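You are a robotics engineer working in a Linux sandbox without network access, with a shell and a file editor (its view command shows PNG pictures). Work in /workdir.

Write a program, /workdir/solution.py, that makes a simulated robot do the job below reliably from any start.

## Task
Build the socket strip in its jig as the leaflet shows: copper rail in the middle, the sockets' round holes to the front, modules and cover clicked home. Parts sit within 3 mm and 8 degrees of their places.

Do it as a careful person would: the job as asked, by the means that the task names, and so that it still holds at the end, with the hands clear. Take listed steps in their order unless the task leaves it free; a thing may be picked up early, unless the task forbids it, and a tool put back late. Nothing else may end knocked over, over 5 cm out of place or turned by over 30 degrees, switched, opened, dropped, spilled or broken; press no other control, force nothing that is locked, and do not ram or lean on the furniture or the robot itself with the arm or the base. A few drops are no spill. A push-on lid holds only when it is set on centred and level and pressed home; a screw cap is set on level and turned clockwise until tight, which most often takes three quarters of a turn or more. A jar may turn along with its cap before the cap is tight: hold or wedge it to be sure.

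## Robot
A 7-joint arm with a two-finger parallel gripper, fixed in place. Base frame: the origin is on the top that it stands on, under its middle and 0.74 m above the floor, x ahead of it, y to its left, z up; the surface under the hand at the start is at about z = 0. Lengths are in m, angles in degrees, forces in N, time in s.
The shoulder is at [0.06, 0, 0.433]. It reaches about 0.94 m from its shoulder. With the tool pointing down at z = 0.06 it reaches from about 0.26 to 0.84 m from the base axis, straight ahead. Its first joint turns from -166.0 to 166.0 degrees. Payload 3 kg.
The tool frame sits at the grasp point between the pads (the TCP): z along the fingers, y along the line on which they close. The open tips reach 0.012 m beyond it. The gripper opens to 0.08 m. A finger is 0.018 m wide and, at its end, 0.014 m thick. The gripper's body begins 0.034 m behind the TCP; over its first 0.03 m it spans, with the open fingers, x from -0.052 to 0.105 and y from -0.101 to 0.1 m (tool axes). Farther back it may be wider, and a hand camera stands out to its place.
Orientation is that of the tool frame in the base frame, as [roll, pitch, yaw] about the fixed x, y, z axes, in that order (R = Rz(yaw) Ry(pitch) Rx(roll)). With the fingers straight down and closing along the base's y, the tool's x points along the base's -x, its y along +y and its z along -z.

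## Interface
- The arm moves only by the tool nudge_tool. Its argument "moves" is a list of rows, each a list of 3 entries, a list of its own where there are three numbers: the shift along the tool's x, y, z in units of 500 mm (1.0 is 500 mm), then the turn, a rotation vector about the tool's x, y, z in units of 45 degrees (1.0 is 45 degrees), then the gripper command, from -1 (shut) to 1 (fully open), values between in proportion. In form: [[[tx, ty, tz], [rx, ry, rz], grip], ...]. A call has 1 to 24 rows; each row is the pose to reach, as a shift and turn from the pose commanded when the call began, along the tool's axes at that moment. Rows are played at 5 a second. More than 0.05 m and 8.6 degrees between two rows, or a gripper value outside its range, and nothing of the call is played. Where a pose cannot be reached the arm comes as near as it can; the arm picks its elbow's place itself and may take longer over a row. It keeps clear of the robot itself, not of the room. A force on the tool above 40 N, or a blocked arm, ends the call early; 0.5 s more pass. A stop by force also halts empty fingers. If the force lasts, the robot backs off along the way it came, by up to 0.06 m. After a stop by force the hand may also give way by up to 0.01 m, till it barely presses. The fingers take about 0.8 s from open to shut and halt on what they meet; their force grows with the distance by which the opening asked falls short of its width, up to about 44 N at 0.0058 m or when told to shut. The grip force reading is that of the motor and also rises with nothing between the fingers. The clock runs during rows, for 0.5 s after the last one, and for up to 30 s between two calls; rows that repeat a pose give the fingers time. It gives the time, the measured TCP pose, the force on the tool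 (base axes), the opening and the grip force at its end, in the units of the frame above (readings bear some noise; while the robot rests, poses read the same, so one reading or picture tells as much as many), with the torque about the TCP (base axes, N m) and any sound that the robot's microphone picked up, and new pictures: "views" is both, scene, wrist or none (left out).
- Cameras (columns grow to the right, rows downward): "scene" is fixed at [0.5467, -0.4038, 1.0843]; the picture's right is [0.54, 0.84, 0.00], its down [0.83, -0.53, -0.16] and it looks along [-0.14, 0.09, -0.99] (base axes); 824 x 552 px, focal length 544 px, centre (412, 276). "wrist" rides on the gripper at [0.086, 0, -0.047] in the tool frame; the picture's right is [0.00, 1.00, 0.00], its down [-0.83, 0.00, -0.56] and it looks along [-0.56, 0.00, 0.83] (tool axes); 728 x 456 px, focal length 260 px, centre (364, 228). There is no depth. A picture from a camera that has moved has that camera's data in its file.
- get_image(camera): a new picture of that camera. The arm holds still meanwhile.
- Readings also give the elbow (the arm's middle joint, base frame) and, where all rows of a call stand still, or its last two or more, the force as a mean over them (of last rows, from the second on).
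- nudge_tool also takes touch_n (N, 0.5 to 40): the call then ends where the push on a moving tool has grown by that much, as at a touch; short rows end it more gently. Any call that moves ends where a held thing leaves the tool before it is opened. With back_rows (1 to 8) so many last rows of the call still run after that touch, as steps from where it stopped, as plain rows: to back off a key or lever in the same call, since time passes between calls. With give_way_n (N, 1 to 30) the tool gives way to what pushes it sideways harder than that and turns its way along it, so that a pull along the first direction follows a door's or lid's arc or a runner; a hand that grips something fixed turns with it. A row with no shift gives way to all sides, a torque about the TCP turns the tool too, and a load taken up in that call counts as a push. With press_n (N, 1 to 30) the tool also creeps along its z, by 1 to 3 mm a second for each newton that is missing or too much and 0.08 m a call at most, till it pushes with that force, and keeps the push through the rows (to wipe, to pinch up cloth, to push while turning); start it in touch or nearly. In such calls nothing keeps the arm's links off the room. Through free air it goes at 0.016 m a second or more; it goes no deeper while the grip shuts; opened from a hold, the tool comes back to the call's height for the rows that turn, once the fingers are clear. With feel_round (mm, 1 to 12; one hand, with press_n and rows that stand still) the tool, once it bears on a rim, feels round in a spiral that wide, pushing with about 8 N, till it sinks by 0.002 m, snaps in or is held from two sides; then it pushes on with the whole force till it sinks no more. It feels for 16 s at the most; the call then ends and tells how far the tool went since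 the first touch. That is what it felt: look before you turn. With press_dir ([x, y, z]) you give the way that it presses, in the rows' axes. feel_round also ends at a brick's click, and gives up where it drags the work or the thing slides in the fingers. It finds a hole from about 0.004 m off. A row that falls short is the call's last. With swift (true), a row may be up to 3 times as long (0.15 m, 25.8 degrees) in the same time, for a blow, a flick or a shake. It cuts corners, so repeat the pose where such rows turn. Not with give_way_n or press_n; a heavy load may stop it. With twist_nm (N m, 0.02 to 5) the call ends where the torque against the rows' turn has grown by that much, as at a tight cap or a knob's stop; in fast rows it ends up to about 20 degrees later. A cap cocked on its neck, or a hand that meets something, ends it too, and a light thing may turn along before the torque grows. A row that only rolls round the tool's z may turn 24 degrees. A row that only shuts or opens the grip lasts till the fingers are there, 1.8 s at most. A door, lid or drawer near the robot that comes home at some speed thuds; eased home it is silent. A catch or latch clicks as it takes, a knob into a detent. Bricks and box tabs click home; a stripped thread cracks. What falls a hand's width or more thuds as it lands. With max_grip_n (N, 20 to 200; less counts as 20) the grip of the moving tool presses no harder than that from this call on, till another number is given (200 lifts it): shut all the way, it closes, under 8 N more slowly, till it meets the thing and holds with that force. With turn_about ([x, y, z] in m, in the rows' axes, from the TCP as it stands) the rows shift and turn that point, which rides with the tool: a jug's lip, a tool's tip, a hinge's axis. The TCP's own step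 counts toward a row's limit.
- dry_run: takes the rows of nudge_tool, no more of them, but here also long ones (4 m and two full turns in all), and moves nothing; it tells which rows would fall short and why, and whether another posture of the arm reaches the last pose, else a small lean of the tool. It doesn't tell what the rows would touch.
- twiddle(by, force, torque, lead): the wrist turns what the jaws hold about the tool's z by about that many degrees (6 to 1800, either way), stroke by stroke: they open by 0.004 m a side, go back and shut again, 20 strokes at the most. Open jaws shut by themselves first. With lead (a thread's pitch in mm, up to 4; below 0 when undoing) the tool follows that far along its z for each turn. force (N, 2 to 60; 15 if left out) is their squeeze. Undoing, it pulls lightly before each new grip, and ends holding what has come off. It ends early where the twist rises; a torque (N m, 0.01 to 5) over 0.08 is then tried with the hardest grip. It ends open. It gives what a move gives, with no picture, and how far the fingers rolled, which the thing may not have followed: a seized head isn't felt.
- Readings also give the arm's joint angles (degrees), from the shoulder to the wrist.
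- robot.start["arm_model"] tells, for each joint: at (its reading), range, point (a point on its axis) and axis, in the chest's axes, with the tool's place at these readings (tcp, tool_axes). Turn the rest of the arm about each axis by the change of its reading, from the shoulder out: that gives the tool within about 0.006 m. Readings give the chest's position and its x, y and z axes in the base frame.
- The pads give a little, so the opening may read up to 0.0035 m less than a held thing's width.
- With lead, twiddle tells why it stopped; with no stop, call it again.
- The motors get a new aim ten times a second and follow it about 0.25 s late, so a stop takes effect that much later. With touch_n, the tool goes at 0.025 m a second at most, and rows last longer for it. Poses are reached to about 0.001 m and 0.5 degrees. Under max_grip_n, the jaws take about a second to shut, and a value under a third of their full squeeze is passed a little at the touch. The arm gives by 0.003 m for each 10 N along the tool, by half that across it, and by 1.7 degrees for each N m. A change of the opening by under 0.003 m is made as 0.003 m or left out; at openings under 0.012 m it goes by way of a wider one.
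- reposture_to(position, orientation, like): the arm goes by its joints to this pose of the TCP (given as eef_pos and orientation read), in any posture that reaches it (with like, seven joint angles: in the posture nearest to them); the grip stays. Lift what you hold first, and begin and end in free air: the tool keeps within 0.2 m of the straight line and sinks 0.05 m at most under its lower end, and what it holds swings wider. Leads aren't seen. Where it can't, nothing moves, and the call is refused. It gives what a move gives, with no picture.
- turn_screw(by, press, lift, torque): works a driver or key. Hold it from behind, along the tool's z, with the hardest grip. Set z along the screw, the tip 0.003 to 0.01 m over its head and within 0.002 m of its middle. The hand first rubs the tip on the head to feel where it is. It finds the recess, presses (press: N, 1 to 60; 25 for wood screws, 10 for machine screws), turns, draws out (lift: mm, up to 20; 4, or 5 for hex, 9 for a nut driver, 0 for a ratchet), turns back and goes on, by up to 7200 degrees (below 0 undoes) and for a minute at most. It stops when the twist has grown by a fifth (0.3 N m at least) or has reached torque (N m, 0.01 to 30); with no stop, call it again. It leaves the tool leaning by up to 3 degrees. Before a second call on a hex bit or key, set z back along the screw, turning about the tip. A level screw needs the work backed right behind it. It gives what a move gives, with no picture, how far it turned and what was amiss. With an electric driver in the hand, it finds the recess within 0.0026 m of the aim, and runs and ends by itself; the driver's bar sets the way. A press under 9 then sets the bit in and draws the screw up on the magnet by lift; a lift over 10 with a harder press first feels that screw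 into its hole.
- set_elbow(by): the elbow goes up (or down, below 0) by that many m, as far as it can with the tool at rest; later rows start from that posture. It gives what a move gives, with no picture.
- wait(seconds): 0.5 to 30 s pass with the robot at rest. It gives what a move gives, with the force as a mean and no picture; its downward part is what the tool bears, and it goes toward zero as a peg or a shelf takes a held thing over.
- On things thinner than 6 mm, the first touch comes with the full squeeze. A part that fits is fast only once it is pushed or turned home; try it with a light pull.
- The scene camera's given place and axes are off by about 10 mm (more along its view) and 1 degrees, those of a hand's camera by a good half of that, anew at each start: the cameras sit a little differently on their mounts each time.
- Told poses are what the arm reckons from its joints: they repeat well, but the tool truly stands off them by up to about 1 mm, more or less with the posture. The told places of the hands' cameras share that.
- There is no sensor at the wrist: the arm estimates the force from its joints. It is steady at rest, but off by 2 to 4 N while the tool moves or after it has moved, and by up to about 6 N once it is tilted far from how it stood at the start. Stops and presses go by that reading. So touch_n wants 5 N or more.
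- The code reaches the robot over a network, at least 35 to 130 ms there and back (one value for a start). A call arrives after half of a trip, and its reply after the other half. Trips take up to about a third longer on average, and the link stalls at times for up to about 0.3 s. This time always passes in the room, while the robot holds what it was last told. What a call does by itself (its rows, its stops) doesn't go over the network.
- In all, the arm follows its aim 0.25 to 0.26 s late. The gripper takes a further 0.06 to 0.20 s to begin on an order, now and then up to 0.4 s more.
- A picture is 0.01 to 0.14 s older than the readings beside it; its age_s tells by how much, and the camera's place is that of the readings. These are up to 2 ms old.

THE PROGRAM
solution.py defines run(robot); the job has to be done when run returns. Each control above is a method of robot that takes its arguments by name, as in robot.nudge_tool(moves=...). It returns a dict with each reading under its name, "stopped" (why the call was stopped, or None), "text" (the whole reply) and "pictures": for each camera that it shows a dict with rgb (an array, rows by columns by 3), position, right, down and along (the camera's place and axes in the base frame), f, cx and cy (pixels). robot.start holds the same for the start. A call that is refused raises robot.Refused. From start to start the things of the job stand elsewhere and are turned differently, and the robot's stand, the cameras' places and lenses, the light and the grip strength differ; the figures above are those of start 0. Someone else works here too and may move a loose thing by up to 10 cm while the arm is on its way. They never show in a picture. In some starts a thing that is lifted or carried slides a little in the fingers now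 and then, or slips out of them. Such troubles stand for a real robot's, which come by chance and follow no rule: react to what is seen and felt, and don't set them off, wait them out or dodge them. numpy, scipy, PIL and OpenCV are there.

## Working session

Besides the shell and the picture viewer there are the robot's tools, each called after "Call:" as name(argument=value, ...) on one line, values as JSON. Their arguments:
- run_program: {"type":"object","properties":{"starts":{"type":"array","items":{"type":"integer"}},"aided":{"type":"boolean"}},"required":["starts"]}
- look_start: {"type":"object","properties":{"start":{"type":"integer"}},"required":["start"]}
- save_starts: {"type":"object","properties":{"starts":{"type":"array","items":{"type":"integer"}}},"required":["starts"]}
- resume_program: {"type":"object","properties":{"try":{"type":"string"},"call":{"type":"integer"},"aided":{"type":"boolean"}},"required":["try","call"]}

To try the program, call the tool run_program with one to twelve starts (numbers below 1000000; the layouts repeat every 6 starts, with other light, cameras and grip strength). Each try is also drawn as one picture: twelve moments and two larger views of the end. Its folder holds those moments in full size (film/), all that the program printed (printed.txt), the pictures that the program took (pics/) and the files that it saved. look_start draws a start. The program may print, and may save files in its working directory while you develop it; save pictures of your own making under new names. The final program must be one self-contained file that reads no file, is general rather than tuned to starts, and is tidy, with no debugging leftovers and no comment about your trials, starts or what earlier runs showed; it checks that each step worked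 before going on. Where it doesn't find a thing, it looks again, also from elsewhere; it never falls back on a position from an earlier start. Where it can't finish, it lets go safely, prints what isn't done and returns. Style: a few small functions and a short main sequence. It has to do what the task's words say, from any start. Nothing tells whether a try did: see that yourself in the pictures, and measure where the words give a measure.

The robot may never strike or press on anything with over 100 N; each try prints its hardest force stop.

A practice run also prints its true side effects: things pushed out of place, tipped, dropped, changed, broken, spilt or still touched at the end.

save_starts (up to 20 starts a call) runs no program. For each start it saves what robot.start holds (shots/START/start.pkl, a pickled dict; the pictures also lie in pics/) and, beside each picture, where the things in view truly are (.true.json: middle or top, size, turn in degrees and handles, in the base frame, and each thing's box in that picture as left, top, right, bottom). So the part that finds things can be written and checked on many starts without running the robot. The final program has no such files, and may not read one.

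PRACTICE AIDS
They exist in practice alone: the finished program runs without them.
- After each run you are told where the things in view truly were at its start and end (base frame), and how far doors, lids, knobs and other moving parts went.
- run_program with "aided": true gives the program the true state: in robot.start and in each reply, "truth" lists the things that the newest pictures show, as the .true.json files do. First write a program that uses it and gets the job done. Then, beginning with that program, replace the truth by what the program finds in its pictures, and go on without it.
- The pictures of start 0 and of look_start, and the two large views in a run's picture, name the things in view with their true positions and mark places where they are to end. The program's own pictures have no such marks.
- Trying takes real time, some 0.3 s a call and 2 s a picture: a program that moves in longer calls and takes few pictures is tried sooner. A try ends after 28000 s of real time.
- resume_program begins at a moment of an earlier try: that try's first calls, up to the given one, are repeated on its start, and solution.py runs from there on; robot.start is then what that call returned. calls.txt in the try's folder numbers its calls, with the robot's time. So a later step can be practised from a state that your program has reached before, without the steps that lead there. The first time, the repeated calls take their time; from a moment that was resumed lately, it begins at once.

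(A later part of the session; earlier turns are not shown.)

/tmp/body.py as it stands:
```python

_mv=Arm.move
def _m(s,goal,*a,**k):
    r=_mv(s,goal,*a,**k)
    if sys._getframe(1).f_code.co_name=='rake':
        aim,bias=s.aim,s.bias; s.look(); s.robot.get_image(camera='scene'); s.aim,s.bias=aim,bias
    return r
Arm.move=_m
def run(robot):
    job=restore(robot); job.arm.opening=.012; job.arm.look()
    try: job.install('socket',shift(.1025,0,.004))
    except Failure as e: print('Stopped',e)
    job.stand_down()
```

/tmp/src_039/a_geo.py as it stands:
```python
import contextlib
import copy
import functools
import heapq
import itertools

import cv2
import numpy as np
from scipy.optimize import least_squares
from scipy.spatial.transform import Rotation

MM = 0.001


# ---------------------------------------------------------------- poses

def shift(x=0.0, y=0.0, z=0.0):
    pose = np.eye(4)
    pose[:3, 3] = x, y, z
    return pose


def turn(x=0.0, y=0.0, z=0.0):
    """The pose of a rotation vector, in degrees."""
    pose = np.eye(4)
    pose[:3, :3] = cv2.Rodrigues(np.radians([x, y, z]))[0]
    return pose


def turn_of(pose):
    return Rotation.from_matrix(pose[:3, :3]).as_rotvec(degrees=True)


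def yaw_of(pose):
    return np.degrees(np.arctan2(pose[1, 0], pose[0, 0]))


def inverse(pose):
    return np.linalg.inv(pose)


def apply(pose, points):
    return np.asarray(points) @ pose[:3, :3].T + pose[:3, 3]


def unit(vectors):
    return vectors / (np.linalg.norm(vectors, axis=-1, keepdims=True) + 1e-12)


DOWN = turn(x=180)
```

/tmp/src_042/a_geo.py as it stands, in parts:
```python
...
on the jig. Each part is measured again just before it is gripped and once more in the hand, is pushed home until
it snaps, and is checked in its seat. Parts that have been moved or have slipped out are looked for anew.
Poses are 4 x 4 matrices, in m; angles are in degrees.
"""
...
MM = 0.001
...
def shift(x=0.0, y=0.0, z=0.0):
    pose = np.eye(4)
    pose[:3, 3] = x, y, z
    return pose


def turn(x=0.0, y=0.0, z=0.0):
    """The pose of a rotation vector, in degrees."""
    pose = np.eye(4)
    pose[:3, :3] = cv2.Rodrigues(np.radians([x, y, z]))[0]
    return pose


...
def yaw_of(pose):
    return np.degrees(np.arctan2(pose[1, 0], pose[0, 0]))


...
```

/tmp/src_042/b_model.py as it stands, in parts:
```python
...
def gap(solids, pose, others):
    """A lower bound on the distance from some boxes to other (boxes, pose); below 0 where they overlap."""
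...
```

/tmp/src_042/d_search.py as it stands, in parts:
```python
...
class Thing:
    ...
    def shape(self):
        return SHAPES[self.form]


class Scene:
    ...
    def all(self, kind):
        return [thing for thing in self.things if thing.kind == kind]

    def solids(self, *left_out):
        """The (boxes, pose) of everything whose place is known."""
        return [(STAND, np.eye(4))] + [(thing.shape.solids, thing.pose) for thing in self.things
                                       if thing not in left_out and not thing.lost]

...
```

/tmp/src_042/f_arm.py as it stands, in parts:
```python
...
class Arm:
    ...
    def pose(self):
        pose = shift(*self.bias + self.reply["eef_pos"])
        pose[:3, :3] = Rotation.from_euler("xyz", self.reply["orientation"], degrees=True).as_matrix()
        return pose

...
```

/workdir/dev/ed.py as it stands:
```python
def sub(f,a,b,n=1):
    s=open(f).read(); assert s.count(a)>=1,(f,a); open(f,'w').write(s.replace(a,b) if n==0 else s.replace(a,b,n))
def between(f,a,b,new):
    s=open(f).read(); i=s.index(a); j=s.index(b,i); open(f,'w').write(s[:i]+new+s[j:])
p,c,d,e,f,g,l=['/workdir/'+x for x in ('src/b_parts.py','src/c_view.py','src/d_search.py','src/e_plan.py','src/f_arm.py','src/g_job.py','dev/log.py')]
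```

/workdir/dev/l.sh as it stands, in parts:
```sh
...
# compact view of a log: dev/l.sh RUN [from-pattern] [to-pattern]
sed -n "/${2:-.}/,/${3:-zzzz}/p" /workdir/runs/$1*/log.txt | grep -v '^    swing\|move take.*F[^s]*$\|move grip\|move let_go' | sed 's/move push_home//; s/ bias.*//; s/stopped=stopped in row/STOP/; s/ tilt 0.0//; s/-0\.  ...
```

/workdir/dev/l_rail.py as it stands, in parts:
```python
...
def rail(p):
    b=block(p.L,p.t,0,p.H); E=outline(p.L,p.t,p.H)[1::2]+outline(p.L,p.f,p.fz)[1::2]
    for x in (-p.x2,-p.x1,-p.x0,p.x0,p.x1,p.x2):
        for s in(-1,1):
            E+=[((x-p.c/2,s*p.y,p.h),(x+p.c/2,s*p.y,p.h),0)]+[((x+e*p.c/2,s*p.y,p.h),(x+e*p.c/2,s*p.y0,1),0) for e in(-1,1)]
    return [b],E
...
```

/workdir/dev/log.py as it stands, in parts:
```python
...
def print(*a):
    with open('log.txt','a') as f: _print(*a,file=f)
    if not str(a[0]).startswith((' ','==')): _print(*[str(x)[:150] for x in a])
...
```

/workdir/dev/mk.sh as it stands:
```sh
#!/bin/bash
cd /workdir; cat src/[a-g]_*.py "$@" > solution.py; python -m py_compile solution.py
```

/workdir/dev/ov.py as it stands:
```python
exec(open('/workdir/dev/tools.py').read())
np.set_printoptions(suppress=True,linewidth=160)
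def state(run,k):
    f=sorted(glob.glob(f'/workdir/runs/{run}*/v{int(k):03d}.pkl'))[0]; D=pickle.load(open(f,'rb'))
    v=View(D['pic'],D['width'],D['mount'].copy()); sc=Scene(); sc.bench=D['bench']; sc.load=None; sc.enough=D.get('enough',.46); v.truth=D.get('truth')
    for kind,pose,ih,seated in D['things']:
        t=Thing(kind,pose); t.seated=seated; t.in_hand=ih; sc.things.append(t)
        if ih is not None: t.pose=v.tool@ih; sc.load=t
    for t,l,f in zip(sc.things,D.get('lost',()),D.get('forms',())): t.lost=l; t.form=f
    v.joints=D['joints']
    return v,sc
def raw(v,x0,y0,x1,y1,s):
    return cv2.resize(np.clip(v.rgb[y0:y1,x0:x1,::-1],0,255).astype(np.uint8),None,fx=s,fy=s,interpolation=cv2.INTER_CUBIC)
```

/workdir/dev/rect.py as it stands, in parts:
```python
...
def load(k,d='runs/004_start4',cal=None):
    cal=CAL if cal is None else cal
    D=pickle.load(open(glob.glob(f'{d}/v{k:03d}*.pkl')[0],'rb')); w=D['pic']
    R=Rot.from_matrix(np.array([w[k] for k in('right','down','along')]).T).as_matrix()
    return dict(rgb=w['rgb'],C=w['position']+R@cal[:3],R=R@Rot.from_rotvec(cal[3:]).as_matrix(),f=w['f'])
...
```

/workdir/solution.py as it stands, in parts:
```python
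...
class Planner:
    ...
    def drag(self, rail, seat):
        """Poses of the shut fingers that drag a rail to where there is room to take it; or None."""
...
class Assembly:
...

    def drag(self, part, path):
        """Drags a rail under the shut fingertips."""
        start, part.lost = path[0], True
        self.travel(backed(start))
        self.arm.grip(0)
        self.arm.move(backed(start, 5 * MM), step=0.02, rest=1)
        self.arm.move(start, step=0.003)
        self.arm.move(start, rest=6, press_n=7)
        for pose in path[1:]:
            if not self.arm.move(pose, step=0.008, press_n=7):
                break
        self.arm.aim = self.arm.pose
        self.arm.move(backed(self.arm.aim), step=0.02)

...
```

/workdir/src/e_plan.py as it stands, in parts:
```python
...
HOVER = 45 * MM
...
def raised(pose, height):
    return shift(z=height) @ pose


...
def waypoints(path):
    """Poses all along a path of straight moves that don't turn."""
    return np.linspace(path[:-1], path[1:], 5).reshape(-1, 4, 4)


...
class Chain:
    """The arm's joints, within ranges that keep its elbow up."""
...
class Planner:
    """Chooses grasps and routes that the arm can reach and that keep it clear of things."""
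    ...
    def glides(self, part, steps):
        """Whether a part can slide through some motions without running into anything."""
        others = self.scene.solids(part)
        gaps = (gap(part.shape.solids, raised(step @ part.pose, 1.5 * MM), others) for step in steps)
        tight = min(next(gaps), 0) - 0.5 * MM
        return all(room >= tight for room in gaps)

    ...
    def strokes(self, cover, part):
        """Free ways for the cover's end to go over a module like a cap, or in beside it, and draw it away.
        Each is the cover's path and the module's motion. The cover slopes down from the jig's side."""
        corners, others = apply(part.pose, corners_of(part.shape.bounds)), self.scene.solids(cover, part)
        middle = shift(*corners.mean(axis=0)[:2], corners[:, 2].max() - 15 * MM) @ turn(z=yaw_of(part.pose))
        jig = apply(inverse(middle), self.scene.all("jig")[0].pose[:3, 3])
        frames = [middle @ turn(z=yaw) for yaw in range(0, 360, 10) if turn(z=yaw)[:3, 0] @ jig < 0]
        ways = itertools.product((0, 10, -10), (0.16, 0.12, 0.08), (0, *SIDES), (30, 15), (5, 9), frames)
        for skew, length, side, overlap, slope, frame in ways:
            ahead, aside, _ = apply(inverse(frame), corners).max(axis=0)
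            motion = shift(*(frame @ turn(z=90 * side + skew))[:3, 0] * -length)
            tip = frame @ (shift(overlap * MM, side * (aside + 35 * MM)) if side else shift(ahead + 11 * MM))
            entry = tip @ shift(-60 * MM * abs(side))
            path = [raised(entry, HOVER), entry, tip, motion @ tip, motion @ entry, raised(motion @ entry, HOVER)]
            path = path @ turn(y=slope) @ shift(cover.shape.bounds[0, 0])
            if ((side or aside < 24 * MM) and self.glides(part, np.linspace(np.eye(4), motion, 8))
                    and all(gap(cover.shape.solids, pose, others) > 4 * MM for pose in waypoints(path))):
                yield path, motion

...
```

```bash
cd /workdir; grep -v "^    swing\|^  look\|move _m" runs/044_start71/log.txt | cut -c1-170 | uniq | head -40;  python dev/res.py 040_start59 36 /tmp/body.py
```

```text
  TRUTH socket module [0.143, -0.072, 0.018] 7.0 tilt 0 [0.0, 0.036]
== socket real 1s
  TRUTH socket module [0.143, -0.072, 0.018] 7.0 tilt 0 [0.0, 0.036]
  recover socket [0.6] (142.0,-72.9,0.2) yaw 7.1 tilt 0.6 15s
  hunted socket (142.0,-72.9,0.2) yaw 7.1 tilt 0.6 False [0.45, 0.49, 0.46]
  plan socket (142.0,-72.9,0.2) yaw 7.1 tilt 0.6 None  1.2 34s
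  rake ((180, 0, 0, -120), ['(341.5,-167.3,47.3) yaw 137.1 tilt 9.0', '(297.6,-126.4,47.3) yaw 137.1 tilt 9.0', '(188.7,-243.6,47.3) yaw 137.1 tilt 9.0']) 3s
  find cover [(0.85, 0.85)] (632.4,-378.3,0.0) yaw 4.8 tilt 0.0 [ 0.2 -0.1  0.  -0.  -0.  -0. ] 1s
  load [-0.3  0.3  0.5 -0.1 -0.4  0.2] 0.62 [(0.66, [-0.2, 0.2, 0.9, -0.0, -0.6, 0.1])]
  TRUTH socket module [0.045, -0.179, 0.018] 47.0 tilt 0 [0.0, 0.036]
  recover socket [0.59] (44.2,-178.4,-0.5) yaw 47.0 tilt 2.0 16s
  hunted socket (44.2,-178.4,-0.5) yaw 47.0 tilt 2.0 False [0.39, 0.53, 0.38]
  plan socket (44.2,-178.4,-0.5) yaw 47.0 tilt 2.0 (15, 45, 0, 10) via (237.2,-372.3,0.0) yaw 98.0 tilt 0.0 2.5 33s
  find socket [(0.74, 0.74)] (43.1,-178.9,-0.0) yaw 46.9 tilt 0.0 [-1.   0.5  0.5 -0.1  2.  -0.2] 1s
  plan socket (237.2,-372.3,0.0) yaw 98.0 tilt 0.0 (180, 0, 0, 0)  2.5 0s
  find socket [(0.69, 0.69)] (235.5,-367.2,-0.0) yaw 111.3 tilt 0.0 [ 5.2  1.  -0.   0.  -0.  13.3] 1s
  plan socket (235.5,-367.2,-0.0) yaw 111.3 tilt 0.0 (180, 0, 0, 0)  2.5 0s
  find socket [(0.72, 0.72)] (235.6,-367.2,-0.0) yaw 111.4 tilt 0.0 [-0.  -0.1 -0.  -0.   0.   0.1] 1s
  load [ 0.1 -0.1  0.   0.   0.2  0.2] 0.65 [(0.65, [-0.0, -0.1, 0.1, 0.1, 0.4, 0.2])]
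  base [-0. -0.  0. -0. -0.  0.] 0.72
  base [ 0.   0.2  0.  -0.  -0.  -0. ] 0.63
  sits socket [-1.3 -0.2  1.8  0.2 -0.4 -0.2] 0.69
try 040_start59 call 240
```

Call:
resume_program(try="040_start59", call=240, aided=true)

```text
start 59: the program ran to its end; ended at 407 s after 7 calls; force stops 0; side effects: none; picture: runs/045_start59/film.png
truly, at the start (base frame, m): bottom shell middle [0.247, -0.371, 0.007], turned 8.0 degrees; brass rail middle [0.4, -0.13, 0.013], turned 0.0 degrees; copper rail middle [0.4, -0.1, 0.013], turned 0.0 degrees; brass rail middle [0.4, -0.16, 0.013], turned 0.0 degrees; cord boot middle [0.704, -0.178, 0.014], turned 43.0 degrees; socket module middle [0.147, -0.232, 0.018], turned 31.0 degrees; socket module middle [0.01, -0.209, 0.018], turned -38.0 degrees; socket module middle [0.225, -0.058, 0.018], turned 7.0 degrees; socket module middle [0.209, -0.126, 0.018], turned 2.0 degrees; switch module middle [0.654, -0.3, 0.019], turned 2.0 degrees; breaker module middle [0.701, -0.245, 0.02], turned 8.0 degrees; charger module middle [0.619, -0.114, 0.018], turned 13.0 degrees; surge module middle [0.623, -0.199, 0.018], turned -3.0 degrees; strip cover middle [0.633, -0.378, 0.016], turned 5.0 degrees; leaflet middle [0.477, 0.041, 0.133], turned 1.0 degrees
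truly, at the end (base frame, m): bottom shell middle [0.408, -0.249, 0.015], turned 0.0 degrees; brass rail middle [0.433, -0.265, 0.019], turned 0.0 degrees; copper rail middle [0.433, -0.249, 0.019], turned 0.0 degrees; brass rail middle [0.433, -0.234, 0.019], turned 0.0 degrees; cord boot middle [0.704, -0.178, 0.014], turned 43.0 degrees; socket module middle [0.365, -0.249, 0.031], turned 0.0 degrees; socket module middle [0.411, -0.25, 0.03], turned 0.0 degrees; socket module middle [0.223, 0.009, 0.018], turned 15.0 degrees; socket module middle [0.457, -0.25, 0.03], turned 0.0 degrees; switch module middle [0.654, -0.3, 0.019], turned 2.0 degrees; breaker module middle [0.701, -0.245, 0.02], turned 8.0 degrees; charger module middle [0.619, -0.114, 0.018], turned 13.0 degrees; surge module middle [0.623, -0.199, 0.018], turned -3.0 degrees; strip cover middle [0.633, -0.378, 0.016], turned 5.0 degrees; leaflet middle [0.477, 0.041, 0.133], turned 1.0 degrees
!   refused it found no way there; nothing moved
Stopped the socket can't be reached
```

```bash
cd /workdir; grep -v "^    swing\|^  look\|move _m" runs/045_start59/log.txt | cut -c1-170 | uniq | head -40; grep -c refused runs/045_start59/log.txt
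```

```text
== socket real 500s
  plan socket (223.9,-58.7,0.0) yaw 8.0 tilt 0.0 (0, 0, 20, 0) via (237.0,-372.4,0.0) yaw 7.9 tilt 0.0 2.5 3s
!   refused it found no way there; nothing moved
  find socket [(0.72, 0.72)] (221.7,8.0,0.0) yaw 15.6 tilt 0.0 [ 7.1 66.4 -0.   0.  -0.   7.6] 1s
  plan socket (221.7,8.0,0.0) yaw 15.6 tilt 0.0 None  1.2 5s
  rake None 12s
Stopped the socket can't be reached
1
```

```bash
cd /workdir; cat > /tmp/t.py <<'EOF'
exec(open('/workdir/dev/ov.py').read())
v,sc=state('040_start59',36); t=[t for t in sc.things if t.kind=='socket' and not t.seated][0]; t.pose=shift(.2217,.008)@turn(z=15.6); cov=sc.all('cover')[0]
pl=Planner(Chain(pickle.load(open('/workdir/runs/040_start59/start.pkl','rb'))),sc)
O=[o for o in sc.things if o not in (cov,t)]; names=['stand']+[o.kind for o in O]; others=sc.solids(cov,t)
print(sc.all('leaflet')[0].pose[:3,3],yaw_of(sc.all('leaflet')[0].pose))
for yaw in (85,90):
  for slope in (5,9):
    tip=shift(.2217,.008,.0206)@turn(z=15.6+yaw)@shift(.034); P=tip@turn(y=slope)@shift(-.1675)
    m=shift(*tip[:3,0]*-.16)
    print(yaw,slope,[min((round(gap(cov.shape.solids,p,[o])*1000,1),n) for o,n in zip(others,names)) for p in (raised(P,HOVER),P,(np.eye(4)+m)/2@P,m@P)],pl.glides(t,np.linspace(np.eye(4),m,8)))
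EOF
python /tmp/t.py
```

```text
[ 0.47789394 -0.05582951  0.0053    ] 0.6415062703432226
85 5 [(np.float64(11.1), 'leaflet'), (np.float64(6.9), 'leaflet'), (np.float64(6.2), 'leaflet'), (np.float64(8.7), 'shell')] True
85 9 [(np.float64(11.6), 'leaflet'), (np.float64(7.5), 'leaflet'), (np.float64(6.3), 'leaflet'), (np.float64(16.0), 'shell')] True
90 5 [(np.float64(7.9), 'leaflet'), (np.float64(1.5), 'leaflet'), (np.float64(0.6), 'leaflet'), (np.float64(8.9), 'shell')] True
90 9 [(np.float64(8.6), 'leaflet'), (np.float64(2.5), 'leaflet'), (np.float64(0.7), 'leaflet'), (np.float64(10.8), 'socket')] True
```

```bash
cd /workdir; python - <<'EOF'
exec(open('dev/ed.py').read())
sub(e,'''        frames = [middle @ turn(z=yaw) for yaw in range(0, 360, 10) if turn(z=yaw)[:3, 0] @ jig < 0]
''','''        yaws = sorted(range(0, 360, 5), key=lambda yaw: yaw % 10)
        frames = [middle @ turn(z=yaw) for yaw in yaws if turn(z=yaw)[:3, 0] @ jig < 0]
''')
sub(e,'others) > 4 * MM for pose in waypoints(path)','others) > self.margin for pose in waypoints(path)')
EOF
python dev/res.py 040_start59 36 /tmp/body.py
```

```text
try 040_start59 call 240
```

Call:
resume_program(try="040_start59", call=240, aided=true)

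```text
start 59: the program ran to its end; ended at 551 s after 93 calls; force stops 0; side effects: none; picture: runs/046_start59/film.png
truly, at the start (base frame, m): bottom shell middle [0.247, -0.371, 0.007], turned 8.0 degrees; brass rail middle [0.4, -0.13, 0.013], turned 0.0 degrees; copper rail middle [0.4, -0.1, 0.013], turned 0.0 degrees; brass rail middle [0.4, -0.16, 0.013], turned 0.0 degrees; cord boot middle [0.704, -0.178, 0.014], turned 43.0 degrees; socket module middle [0.147, -0.232, 0.018], turned 31.0 degrees; socket module middle [0.01, -0.209, 0.018], turned -38.0 degrees; socket module middle [0.225, -0.058, 0.018], turned 7.0 degrees; socket module middle [0.209, -0.126, 0.018], turned 2.0 degrees; switch module middle [0.654, -0.3, 0.019], turned 2.0 degrees; breaker module middle [0.701, -0.245, 0.02], turned 8.0 degrees; charger module middle [0.619, -0.114, 0.018], turned 13.0 degrees; surge module middle [0.623, -0.199, 0.018], turned -3.0 degrees; strip cover middle [0.633, -0.378, 0.016], turned 5.0 degrees; leaflet middle [0.477, 0.041, 0.133], turned 1.0 degrees
truly, at the end (base frame, m): bottom shell middle [0.408, -0.25, 0.015], turned 0.0 degrees; brass rail middle [0.433, -0.265, 0.019], turned 0.0 degrees; copper rail middle [0.433, -0.25, 0.019], turned 0.0 degrees; brass rail middle [0.433, -0.235, 0.019], turned 0.0 degrees; cord boot middle [0.704, -0.178, 0.014], turned 43.0 degrees; socket module middle [0.365, -0.25, 0.031], turned 0.0 degrees; socket module middle [0.411, -0.25, 0.03], turned 0.0 degrees; socket module middle [0.503, -0.25, 0.03], turned 0.0 degrees; socket module middle [0.457, -0.25, 0.03], turned 0.0 degrees; switch module middle [0.654, -0.3, 0.019], turned 2.0 degrees; breaker module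 middle [0.701, -0.245, 0.02], turned 8.0 degrees; charger module middle [0.619, -0.114, 0.018], turned 13.0 degrees; surge module middle [0.623, -0.199, 0.018], turned -3.0 degrees; strip cover middle [0.632, -0.378, 0.016], turned 5.0 degrees; leaflet middle [0.477, 0.041, 0.133], turned 1.0 degrees
!   refused it found no way there; nothing moved
```

```bash
cd /workdir; grep -v "^    swing\|^  look\|move _m" runs/046_start59/log.txt | cut -c1-170 | uniq | head -40; grep -c refused runs/046_start59/log.txt
```

```text
== socket real 2s
  plan socket (223.9,-58.7,0.0) yaw 8.0 tilt 0.0 (0, 0, 20, 0) via (237.0,-372.4,0.0) yaw 7.9 tilt 0.0 2.5 3s
!   refused it found no way there; nothing moved
  find socket [(0.72, 0.72)] (221.7,8.0,0.0) yaw 15.5 tilt 0.0 [ 7.1 66.4 -0.   0.  -0.   7.5] 1s
  plan socket (221.7,8.0,0.0) yaw 15.5 tilt 0.0 None  1.2 5s
  rake ((0, 15, 0, 120), ['(245.6,-121.1,35.2) yaw 100.5 tilt 5.0', '(245.6,-121.1,35.2) yaw 100.5 tilt 5.0', '(274.8,-278.4,35.2) yaw 100.5 tilt 5.0']) 4s
  find cover [(0.84, 0.84)] (631.0,-379.3,-0.0) yaw 4.7 tilt 0.0 [-0.5 -0.1 -0.   0.  -0.   0. ] 1s
  load [-0.8 -0.2  0.1 -0.   0.2  0.1] 0.54 [(0.55, [-0.8, -0.2, 0.2, -0.0, 0.2, 0.1])]
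  TRUTH socket module [0.251, -0.139, 0.018] 10.0 tilt 0 [0.0, 0.036]
  recover socket [0.57] (250.4,-140.3,0.3) yaw 10.2 tilt 0.7 22s
  hunted socket (250.4,-140.3,0.3) yaw 10.2 tilt 0.7 False [0.36, 0.49, 0.36]
  plan socket (250.4,-140.3,0.3) yaw 10.2 tilt 0.7 (90, 25, 0, 0) via (237.0,-372.4,0.0) yaw 7.9 tilt 0.0 2.5 41s
  find socket [(0.65, 0.65)] (250.8,-140.3,-0.0) yaw 10.5 tilt 0.0 [ 0.4 -0.1 -0.3  0.7 -0.   0.3] 2s
  plan socket (237.0,-372.4,0.0) yaw 7.9 tilt 0.0 (180, 0, 0, 0)  2.5 0s
  find socket [(0.66, 0.65)] (236.7,-372.3,0.0) yaw 7.7 tilt 0.0 [-0.3  0.1 -0.  -0.  -0.  -0.2] 2s
  load [-0.5  0.4 -0.3 -0.1  0.2 -0. ] 0.59 [(0.6, [-0.7, 0.4, -0.3, -0.1, 0.4, -0.0])]
  base [-0.   0.1  0.  -0.  -0.   0. ] 0.44
  base [-0.1 -0.3 -0.   0.  -0.  -0.1] 0.6
  sits socket [-0.4 -0.2  0.9 -0.2 -0.1  0. ] 0.65
1
```

```bash
cd /workdir; rm -rf /tmp/src_046; cp -r src /tmp/src_046; sed -n '/== boot/,/== cover/p' runs/042_start70/log.txt | grep -v "^    swing\|move \(take\|grip\|let_go\|settle\|insert\|set_down\)" | sed 's/ bias.*//; s/move push_home//; s/-0\. /0 /g; s/  */ /g' | cut -c1-120 | head -75
```

```text
== boot real 1142s
 plan boot (802.9,-150.2,0.0) yaw -25.2 tilt 0.0 (180, 0, 0, 0) 2.5 0s
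 look v54
 find boot [(0.74, 0.74)] (802.7,-150.2,0.0) yaw -25.7 tilt 0.0 [-0.2 -0.1 0 0 0. -0.5] 2s
 look v55
 load [-1.1 0.2 1.6 0. -2.7 0 ] 0.41 [(0.52, [-1.1, 0.2, 1.6, 0.0, -2.7, -0.0])]
 base [ 0.2 0.2 0. 0 0. 0 ] 0.75
 [ 0.9 -0.1 -6.3 0.2 0.3 0 ] t566 F[0.8, 0.2, -0.5] w14.3 g29.7 stopped=stopped in row 4: the force on the tool changed 
 [-0.1 0.2 -0.7 0.3 -0.1 0 ] t566 F[-1.9, -1.5, 1.7] w14.3 g29.6
 [ 0.2 0.2 -0.7 0.2 -0.2 0 ] t567 F[0.5, -0.3, 0.5] w14.3 g29.9
 [ 0.2 0.4 -1.1 0.2 -0.2 0 ] t568 F[0.3, 0.5, 3.0] w14.3 g29.6
 [ 0.2 0.4 -2.9 0.2 -0.2 0.1] t569 F[-2.9, 0.1, 10.3] w14.3 g29.9
 [ 0.4 0.4 -4.8 0.2 -0.4 0 ] t570 F[-2.6, -0.2, 16.4] w14.3 g29.3
 [ 0.5 0.5 -6.7 0.2 -0.5 0 ] t570 F[-3.6, -0.4, 22.3] w14.3 g29.4
 [ 0.5 0.5 -8.6 0.2 -0.5 0 ] t571 F[-6.4, -0.2, 26.7] w14.3 g29.9
 [ 0.7 0.4 -10.5 0.2 -0.7 0.1] t572 F[-4.5, 0.0, 31.9] w14.3 g30.7
 [ 0.7 0.4 -10.5 0.2 -0.7 0.1] t573 F[-4.7, 0.1, 31.7] w14.3 g29.6
 [ 0.3 0.2 -0.8 0.2 -0.1 0.1] t574 F[-2.5, 0.4, 2.5] w14.3 g29.9
boot: it didn't go in
 look v56
 load [ 0.1 0 0.2 0. -0.1 0 ] 0.49 [(0.53, [1.0, 0.0, -0.0, 0.0, -1.2, 0.0])]
 base [ 0.8 0.2 0. 0 0. 0 ] 0.75
 [ 0.1 0. -1.4 0.2 0.2 0 ] t588 F[0.3, 0.1, 2.1] w14.3 g30.5 stopped=stopped in row 4: the force on the tool changed by 
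 [ 0.1 0. -1.9 0.2 0.1 0 ] t589 F[0.1, 0.0, 7.6] w14.3 g29.5
 [ 0.3 0. -3.7 0.2 -0.2 0 ] t590 F[-1.2, -0.5, 13.5] w14.3 g29.8
 [ 0.4 0. -5.6 0.2 -0.3 0.1] t591 F[-2.4, -0.2, 19.8] w14.3 g30.1
 [ 0.5 0. -7.5 0.2 -0.4 0.1] t592 F[-3.3, -0.2, 26.4] w14.3 g29.7
 [ 0.8 -0.1 -9.7 0.2 -0.5 0.1] t592 F[-3.9, -0.1, 32.5] w14.3 g30.2
 [ 1. -0.1 -11.6 0.2 -0.6 0.1] t593 F[-4.3, 0.2, 35.9] w14.3 g29.8
 [ 1. -0.2 -11.6 0.2 -0.6 0.1] t595 F[-4.3, 0.0, 35.9] w14.3 g30.2
 [ 0.4 -0.2 -0.6 0.2 0 0.1] t596 F[0.7, -0.2, 2.8] w14.3 g30.0
boot: it didn't go in
 look v57
 load [0 0 0. 0. 0 -0.] 0.51 [(0.51, [0.5, 0.0, -0.2, 0.0, -0.6, -0.0])]
 base [ 0.4 0. 0. 0 0. 0. ] 0.77
 [ 0.8 0.8 -7.7 -0.1 0 0.2] t607 F[0.3, 1.4, 1.6] w14.3 g29.7 stopped=stopped in row 4: the force on the tool changed by
 [ 0.2 0.5 -1.9 -0.2 0 -0.3] t608 F[-1.7, 2.5, 7.5] w14.6 g29.7
 [ 0.4 0.3 -3.9 -0.2 -0.1 -0.3] t609 F[-2.9, 2.9, 14.3] w14.6 g30.6
 [ 0.3 0.1 -5.8 -0.2 -0.3 -0.3] t610 F[-1.9, 4.1, 20.4] w14.6 g30.0
 [0 -0.3 -5.7 -0.2 -0.4 -0.3] t611 F[-1.0, 3.3, 19.8] w14.6 g29.9
 [-0.4 -0.6 -0.2 -0.1 0 -0.3] t612 F[0.6, 1.3, 0.5] w14.3 g29.8
boot: it didn't go in
 look v58
 load [ 0.1 0 0. 0. 0 -0.1] 0.5 [(0.5, [0.7, -0.0, -0.2, 0.0, -0.6, -0.0])]
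 base [-0.5 0 0. 0 0. 0.1] 0.78
 [0 0.4 -7.7 0.2 0.2 -0.3] t624 F[-0.8, 0.3, 2.3] w14.3 g30.3 stopped=stopped in row 4: the force on the tool changed by
 [-0.2 0.3 -1.9 0 -0.1 0.1] t625 F[-1.6, 2.8, 7.9] w14.3 g30.9
 [-0.1 0 -3.8 -0.1 -0.3 0.1] t625 F[0.1, 2.7, 12.5] w14.6 g30.0
 [0 0 -5.7 0.1 -0.4 0.1] t626 F[-1.1, 0.5, 18.8] w14.3 g30.5
 [-0.1 0 -5.7 0 -0.5 0.1] t628 F[-0.8, 0.4, 18.9] w14.3 g29.9
 [ 0.4 0 0.1 0.1 0. 0.2] t629 F[-0.4, 0.1, 0.6] w14.3 g29.8
boot: it didn't go in
 plan boot (802.7,-150.2,0.0) yaw -25.7 tilt 0.0 (180, 0, 0, 0) 2.5 0s
 look v59
 find boot [(0.71, 0.71)] (804.2,-150.8,0.0) yaw -25.8 tilt 0.0 [ 1.6 0.1 0. 0. 0 -0.1] 2s
 look v60
 load [ 0.2 0.2 0 0. 0. -0.1] 0.44 [(0.5, [0.4, 0.2, 2.1, 0.0, -4.4, -0.1])]
 base [ 0.4 -0.2 0. 0 0. 0.1] 0.75
 [-0.2 -0.7 -5.5 -0.2 0.2 0.2] t668 F[-0.8, 0.4, 2.1] w14.6 g30.7 stopped=stopped in row 4: the force on the tool change
 [ 0.1 -0.3 -1.6 0.5 -0.4 0.2] t668 F[-1.6, -1.4, 5.3] w14.6 g29.5
 [-0.1 -0.2 -3.5 0.4 -0.5 0.1] t669 F[-2.5, -0.3, 11.4] w14.6 g29.8
 [-0.2 -0.2 -5.4 0.4 -0.6 0.1] t670 F[-3.2, 0.1, 17.7] w14.6 g30.3
 [-0.4 -0.2 -5.4 0.4 -0.6 0 ] t671 F[-2.3, 0.1, 17.5] w14.6 g29.8
 [-0.2 -0.1 -0.2 0.3 -0.5 0.1] t672 F[0.8, -0.1, 2.9] w14.6 g30.0
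boot: it didn't go in
 look v61
 load [-0.4 0.1 0.1 0. 0 0.1] 0.43 [(0.49, [-0.3, 0.1, 0.1, 0.0, -1.6, 0.0])]
 base [-0.8 0.4 0. 0 0 -0.1] 0.74
 [-0.4 0 0.9 -0.3 0.1 -0.1] t686 F[0.4, 1.3, 0.9] w14.3 g29.9
 [-0.4 0.1 -0.4 -0.3 0.1 0. ] t687 F[0.2, 1.9, 6.0] w14.6 g29.5
 [-0.5 0 -2.3 -0.2 0.1 0. ] t688 F[0.2, 1.8, 9.6] w14.6 g30.0
 [-0.6 -0.2 -4.2 -0.2 0.1 0. ] t689 F[-0.7, 2.0, 15.7] w14.6 g30.0
 look v62
 base [ 0. -0.9 0. 0 0. -0.1] 0.56
 sits boot [-0.9 0 0.8 0.1 -0.4 0 ] 0.5
```

```bash
cd /workdir; python - <<'EOF'
exec(open('dev/ed.py').read())
sub('/workdir/src/a_geo.py','''it snaps, and is checked in its seat. Parts that have been moved or have slipped out are looked for anew.
''','''it snaps, and is checked in its seat. Parts that have been moved or have slipped out are looked for anew; where
the fingers can't get at them, they are first dragged or raked into the open.
''')
sub(g,'''    def drag(self, part, path):
        """Drags a rail under the shut fingertips."""
        start, part.lost = path[0], True''','''    def drag(self, rail, path):
        """Drags a rail under the shut fingertips."""
        start, rail.lost = path[0], True''')
EOF
awk 'length>120{print FILENAME": "FNR}' src/*.py; dev/mk.sh dev/log.py; python -m pyflakes solution.py 2>&1 | head -3; rm -rf /tmp/src_047; cp -r src /tmp/src_047
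```

```text
python3.13: No module named pyflakes
```

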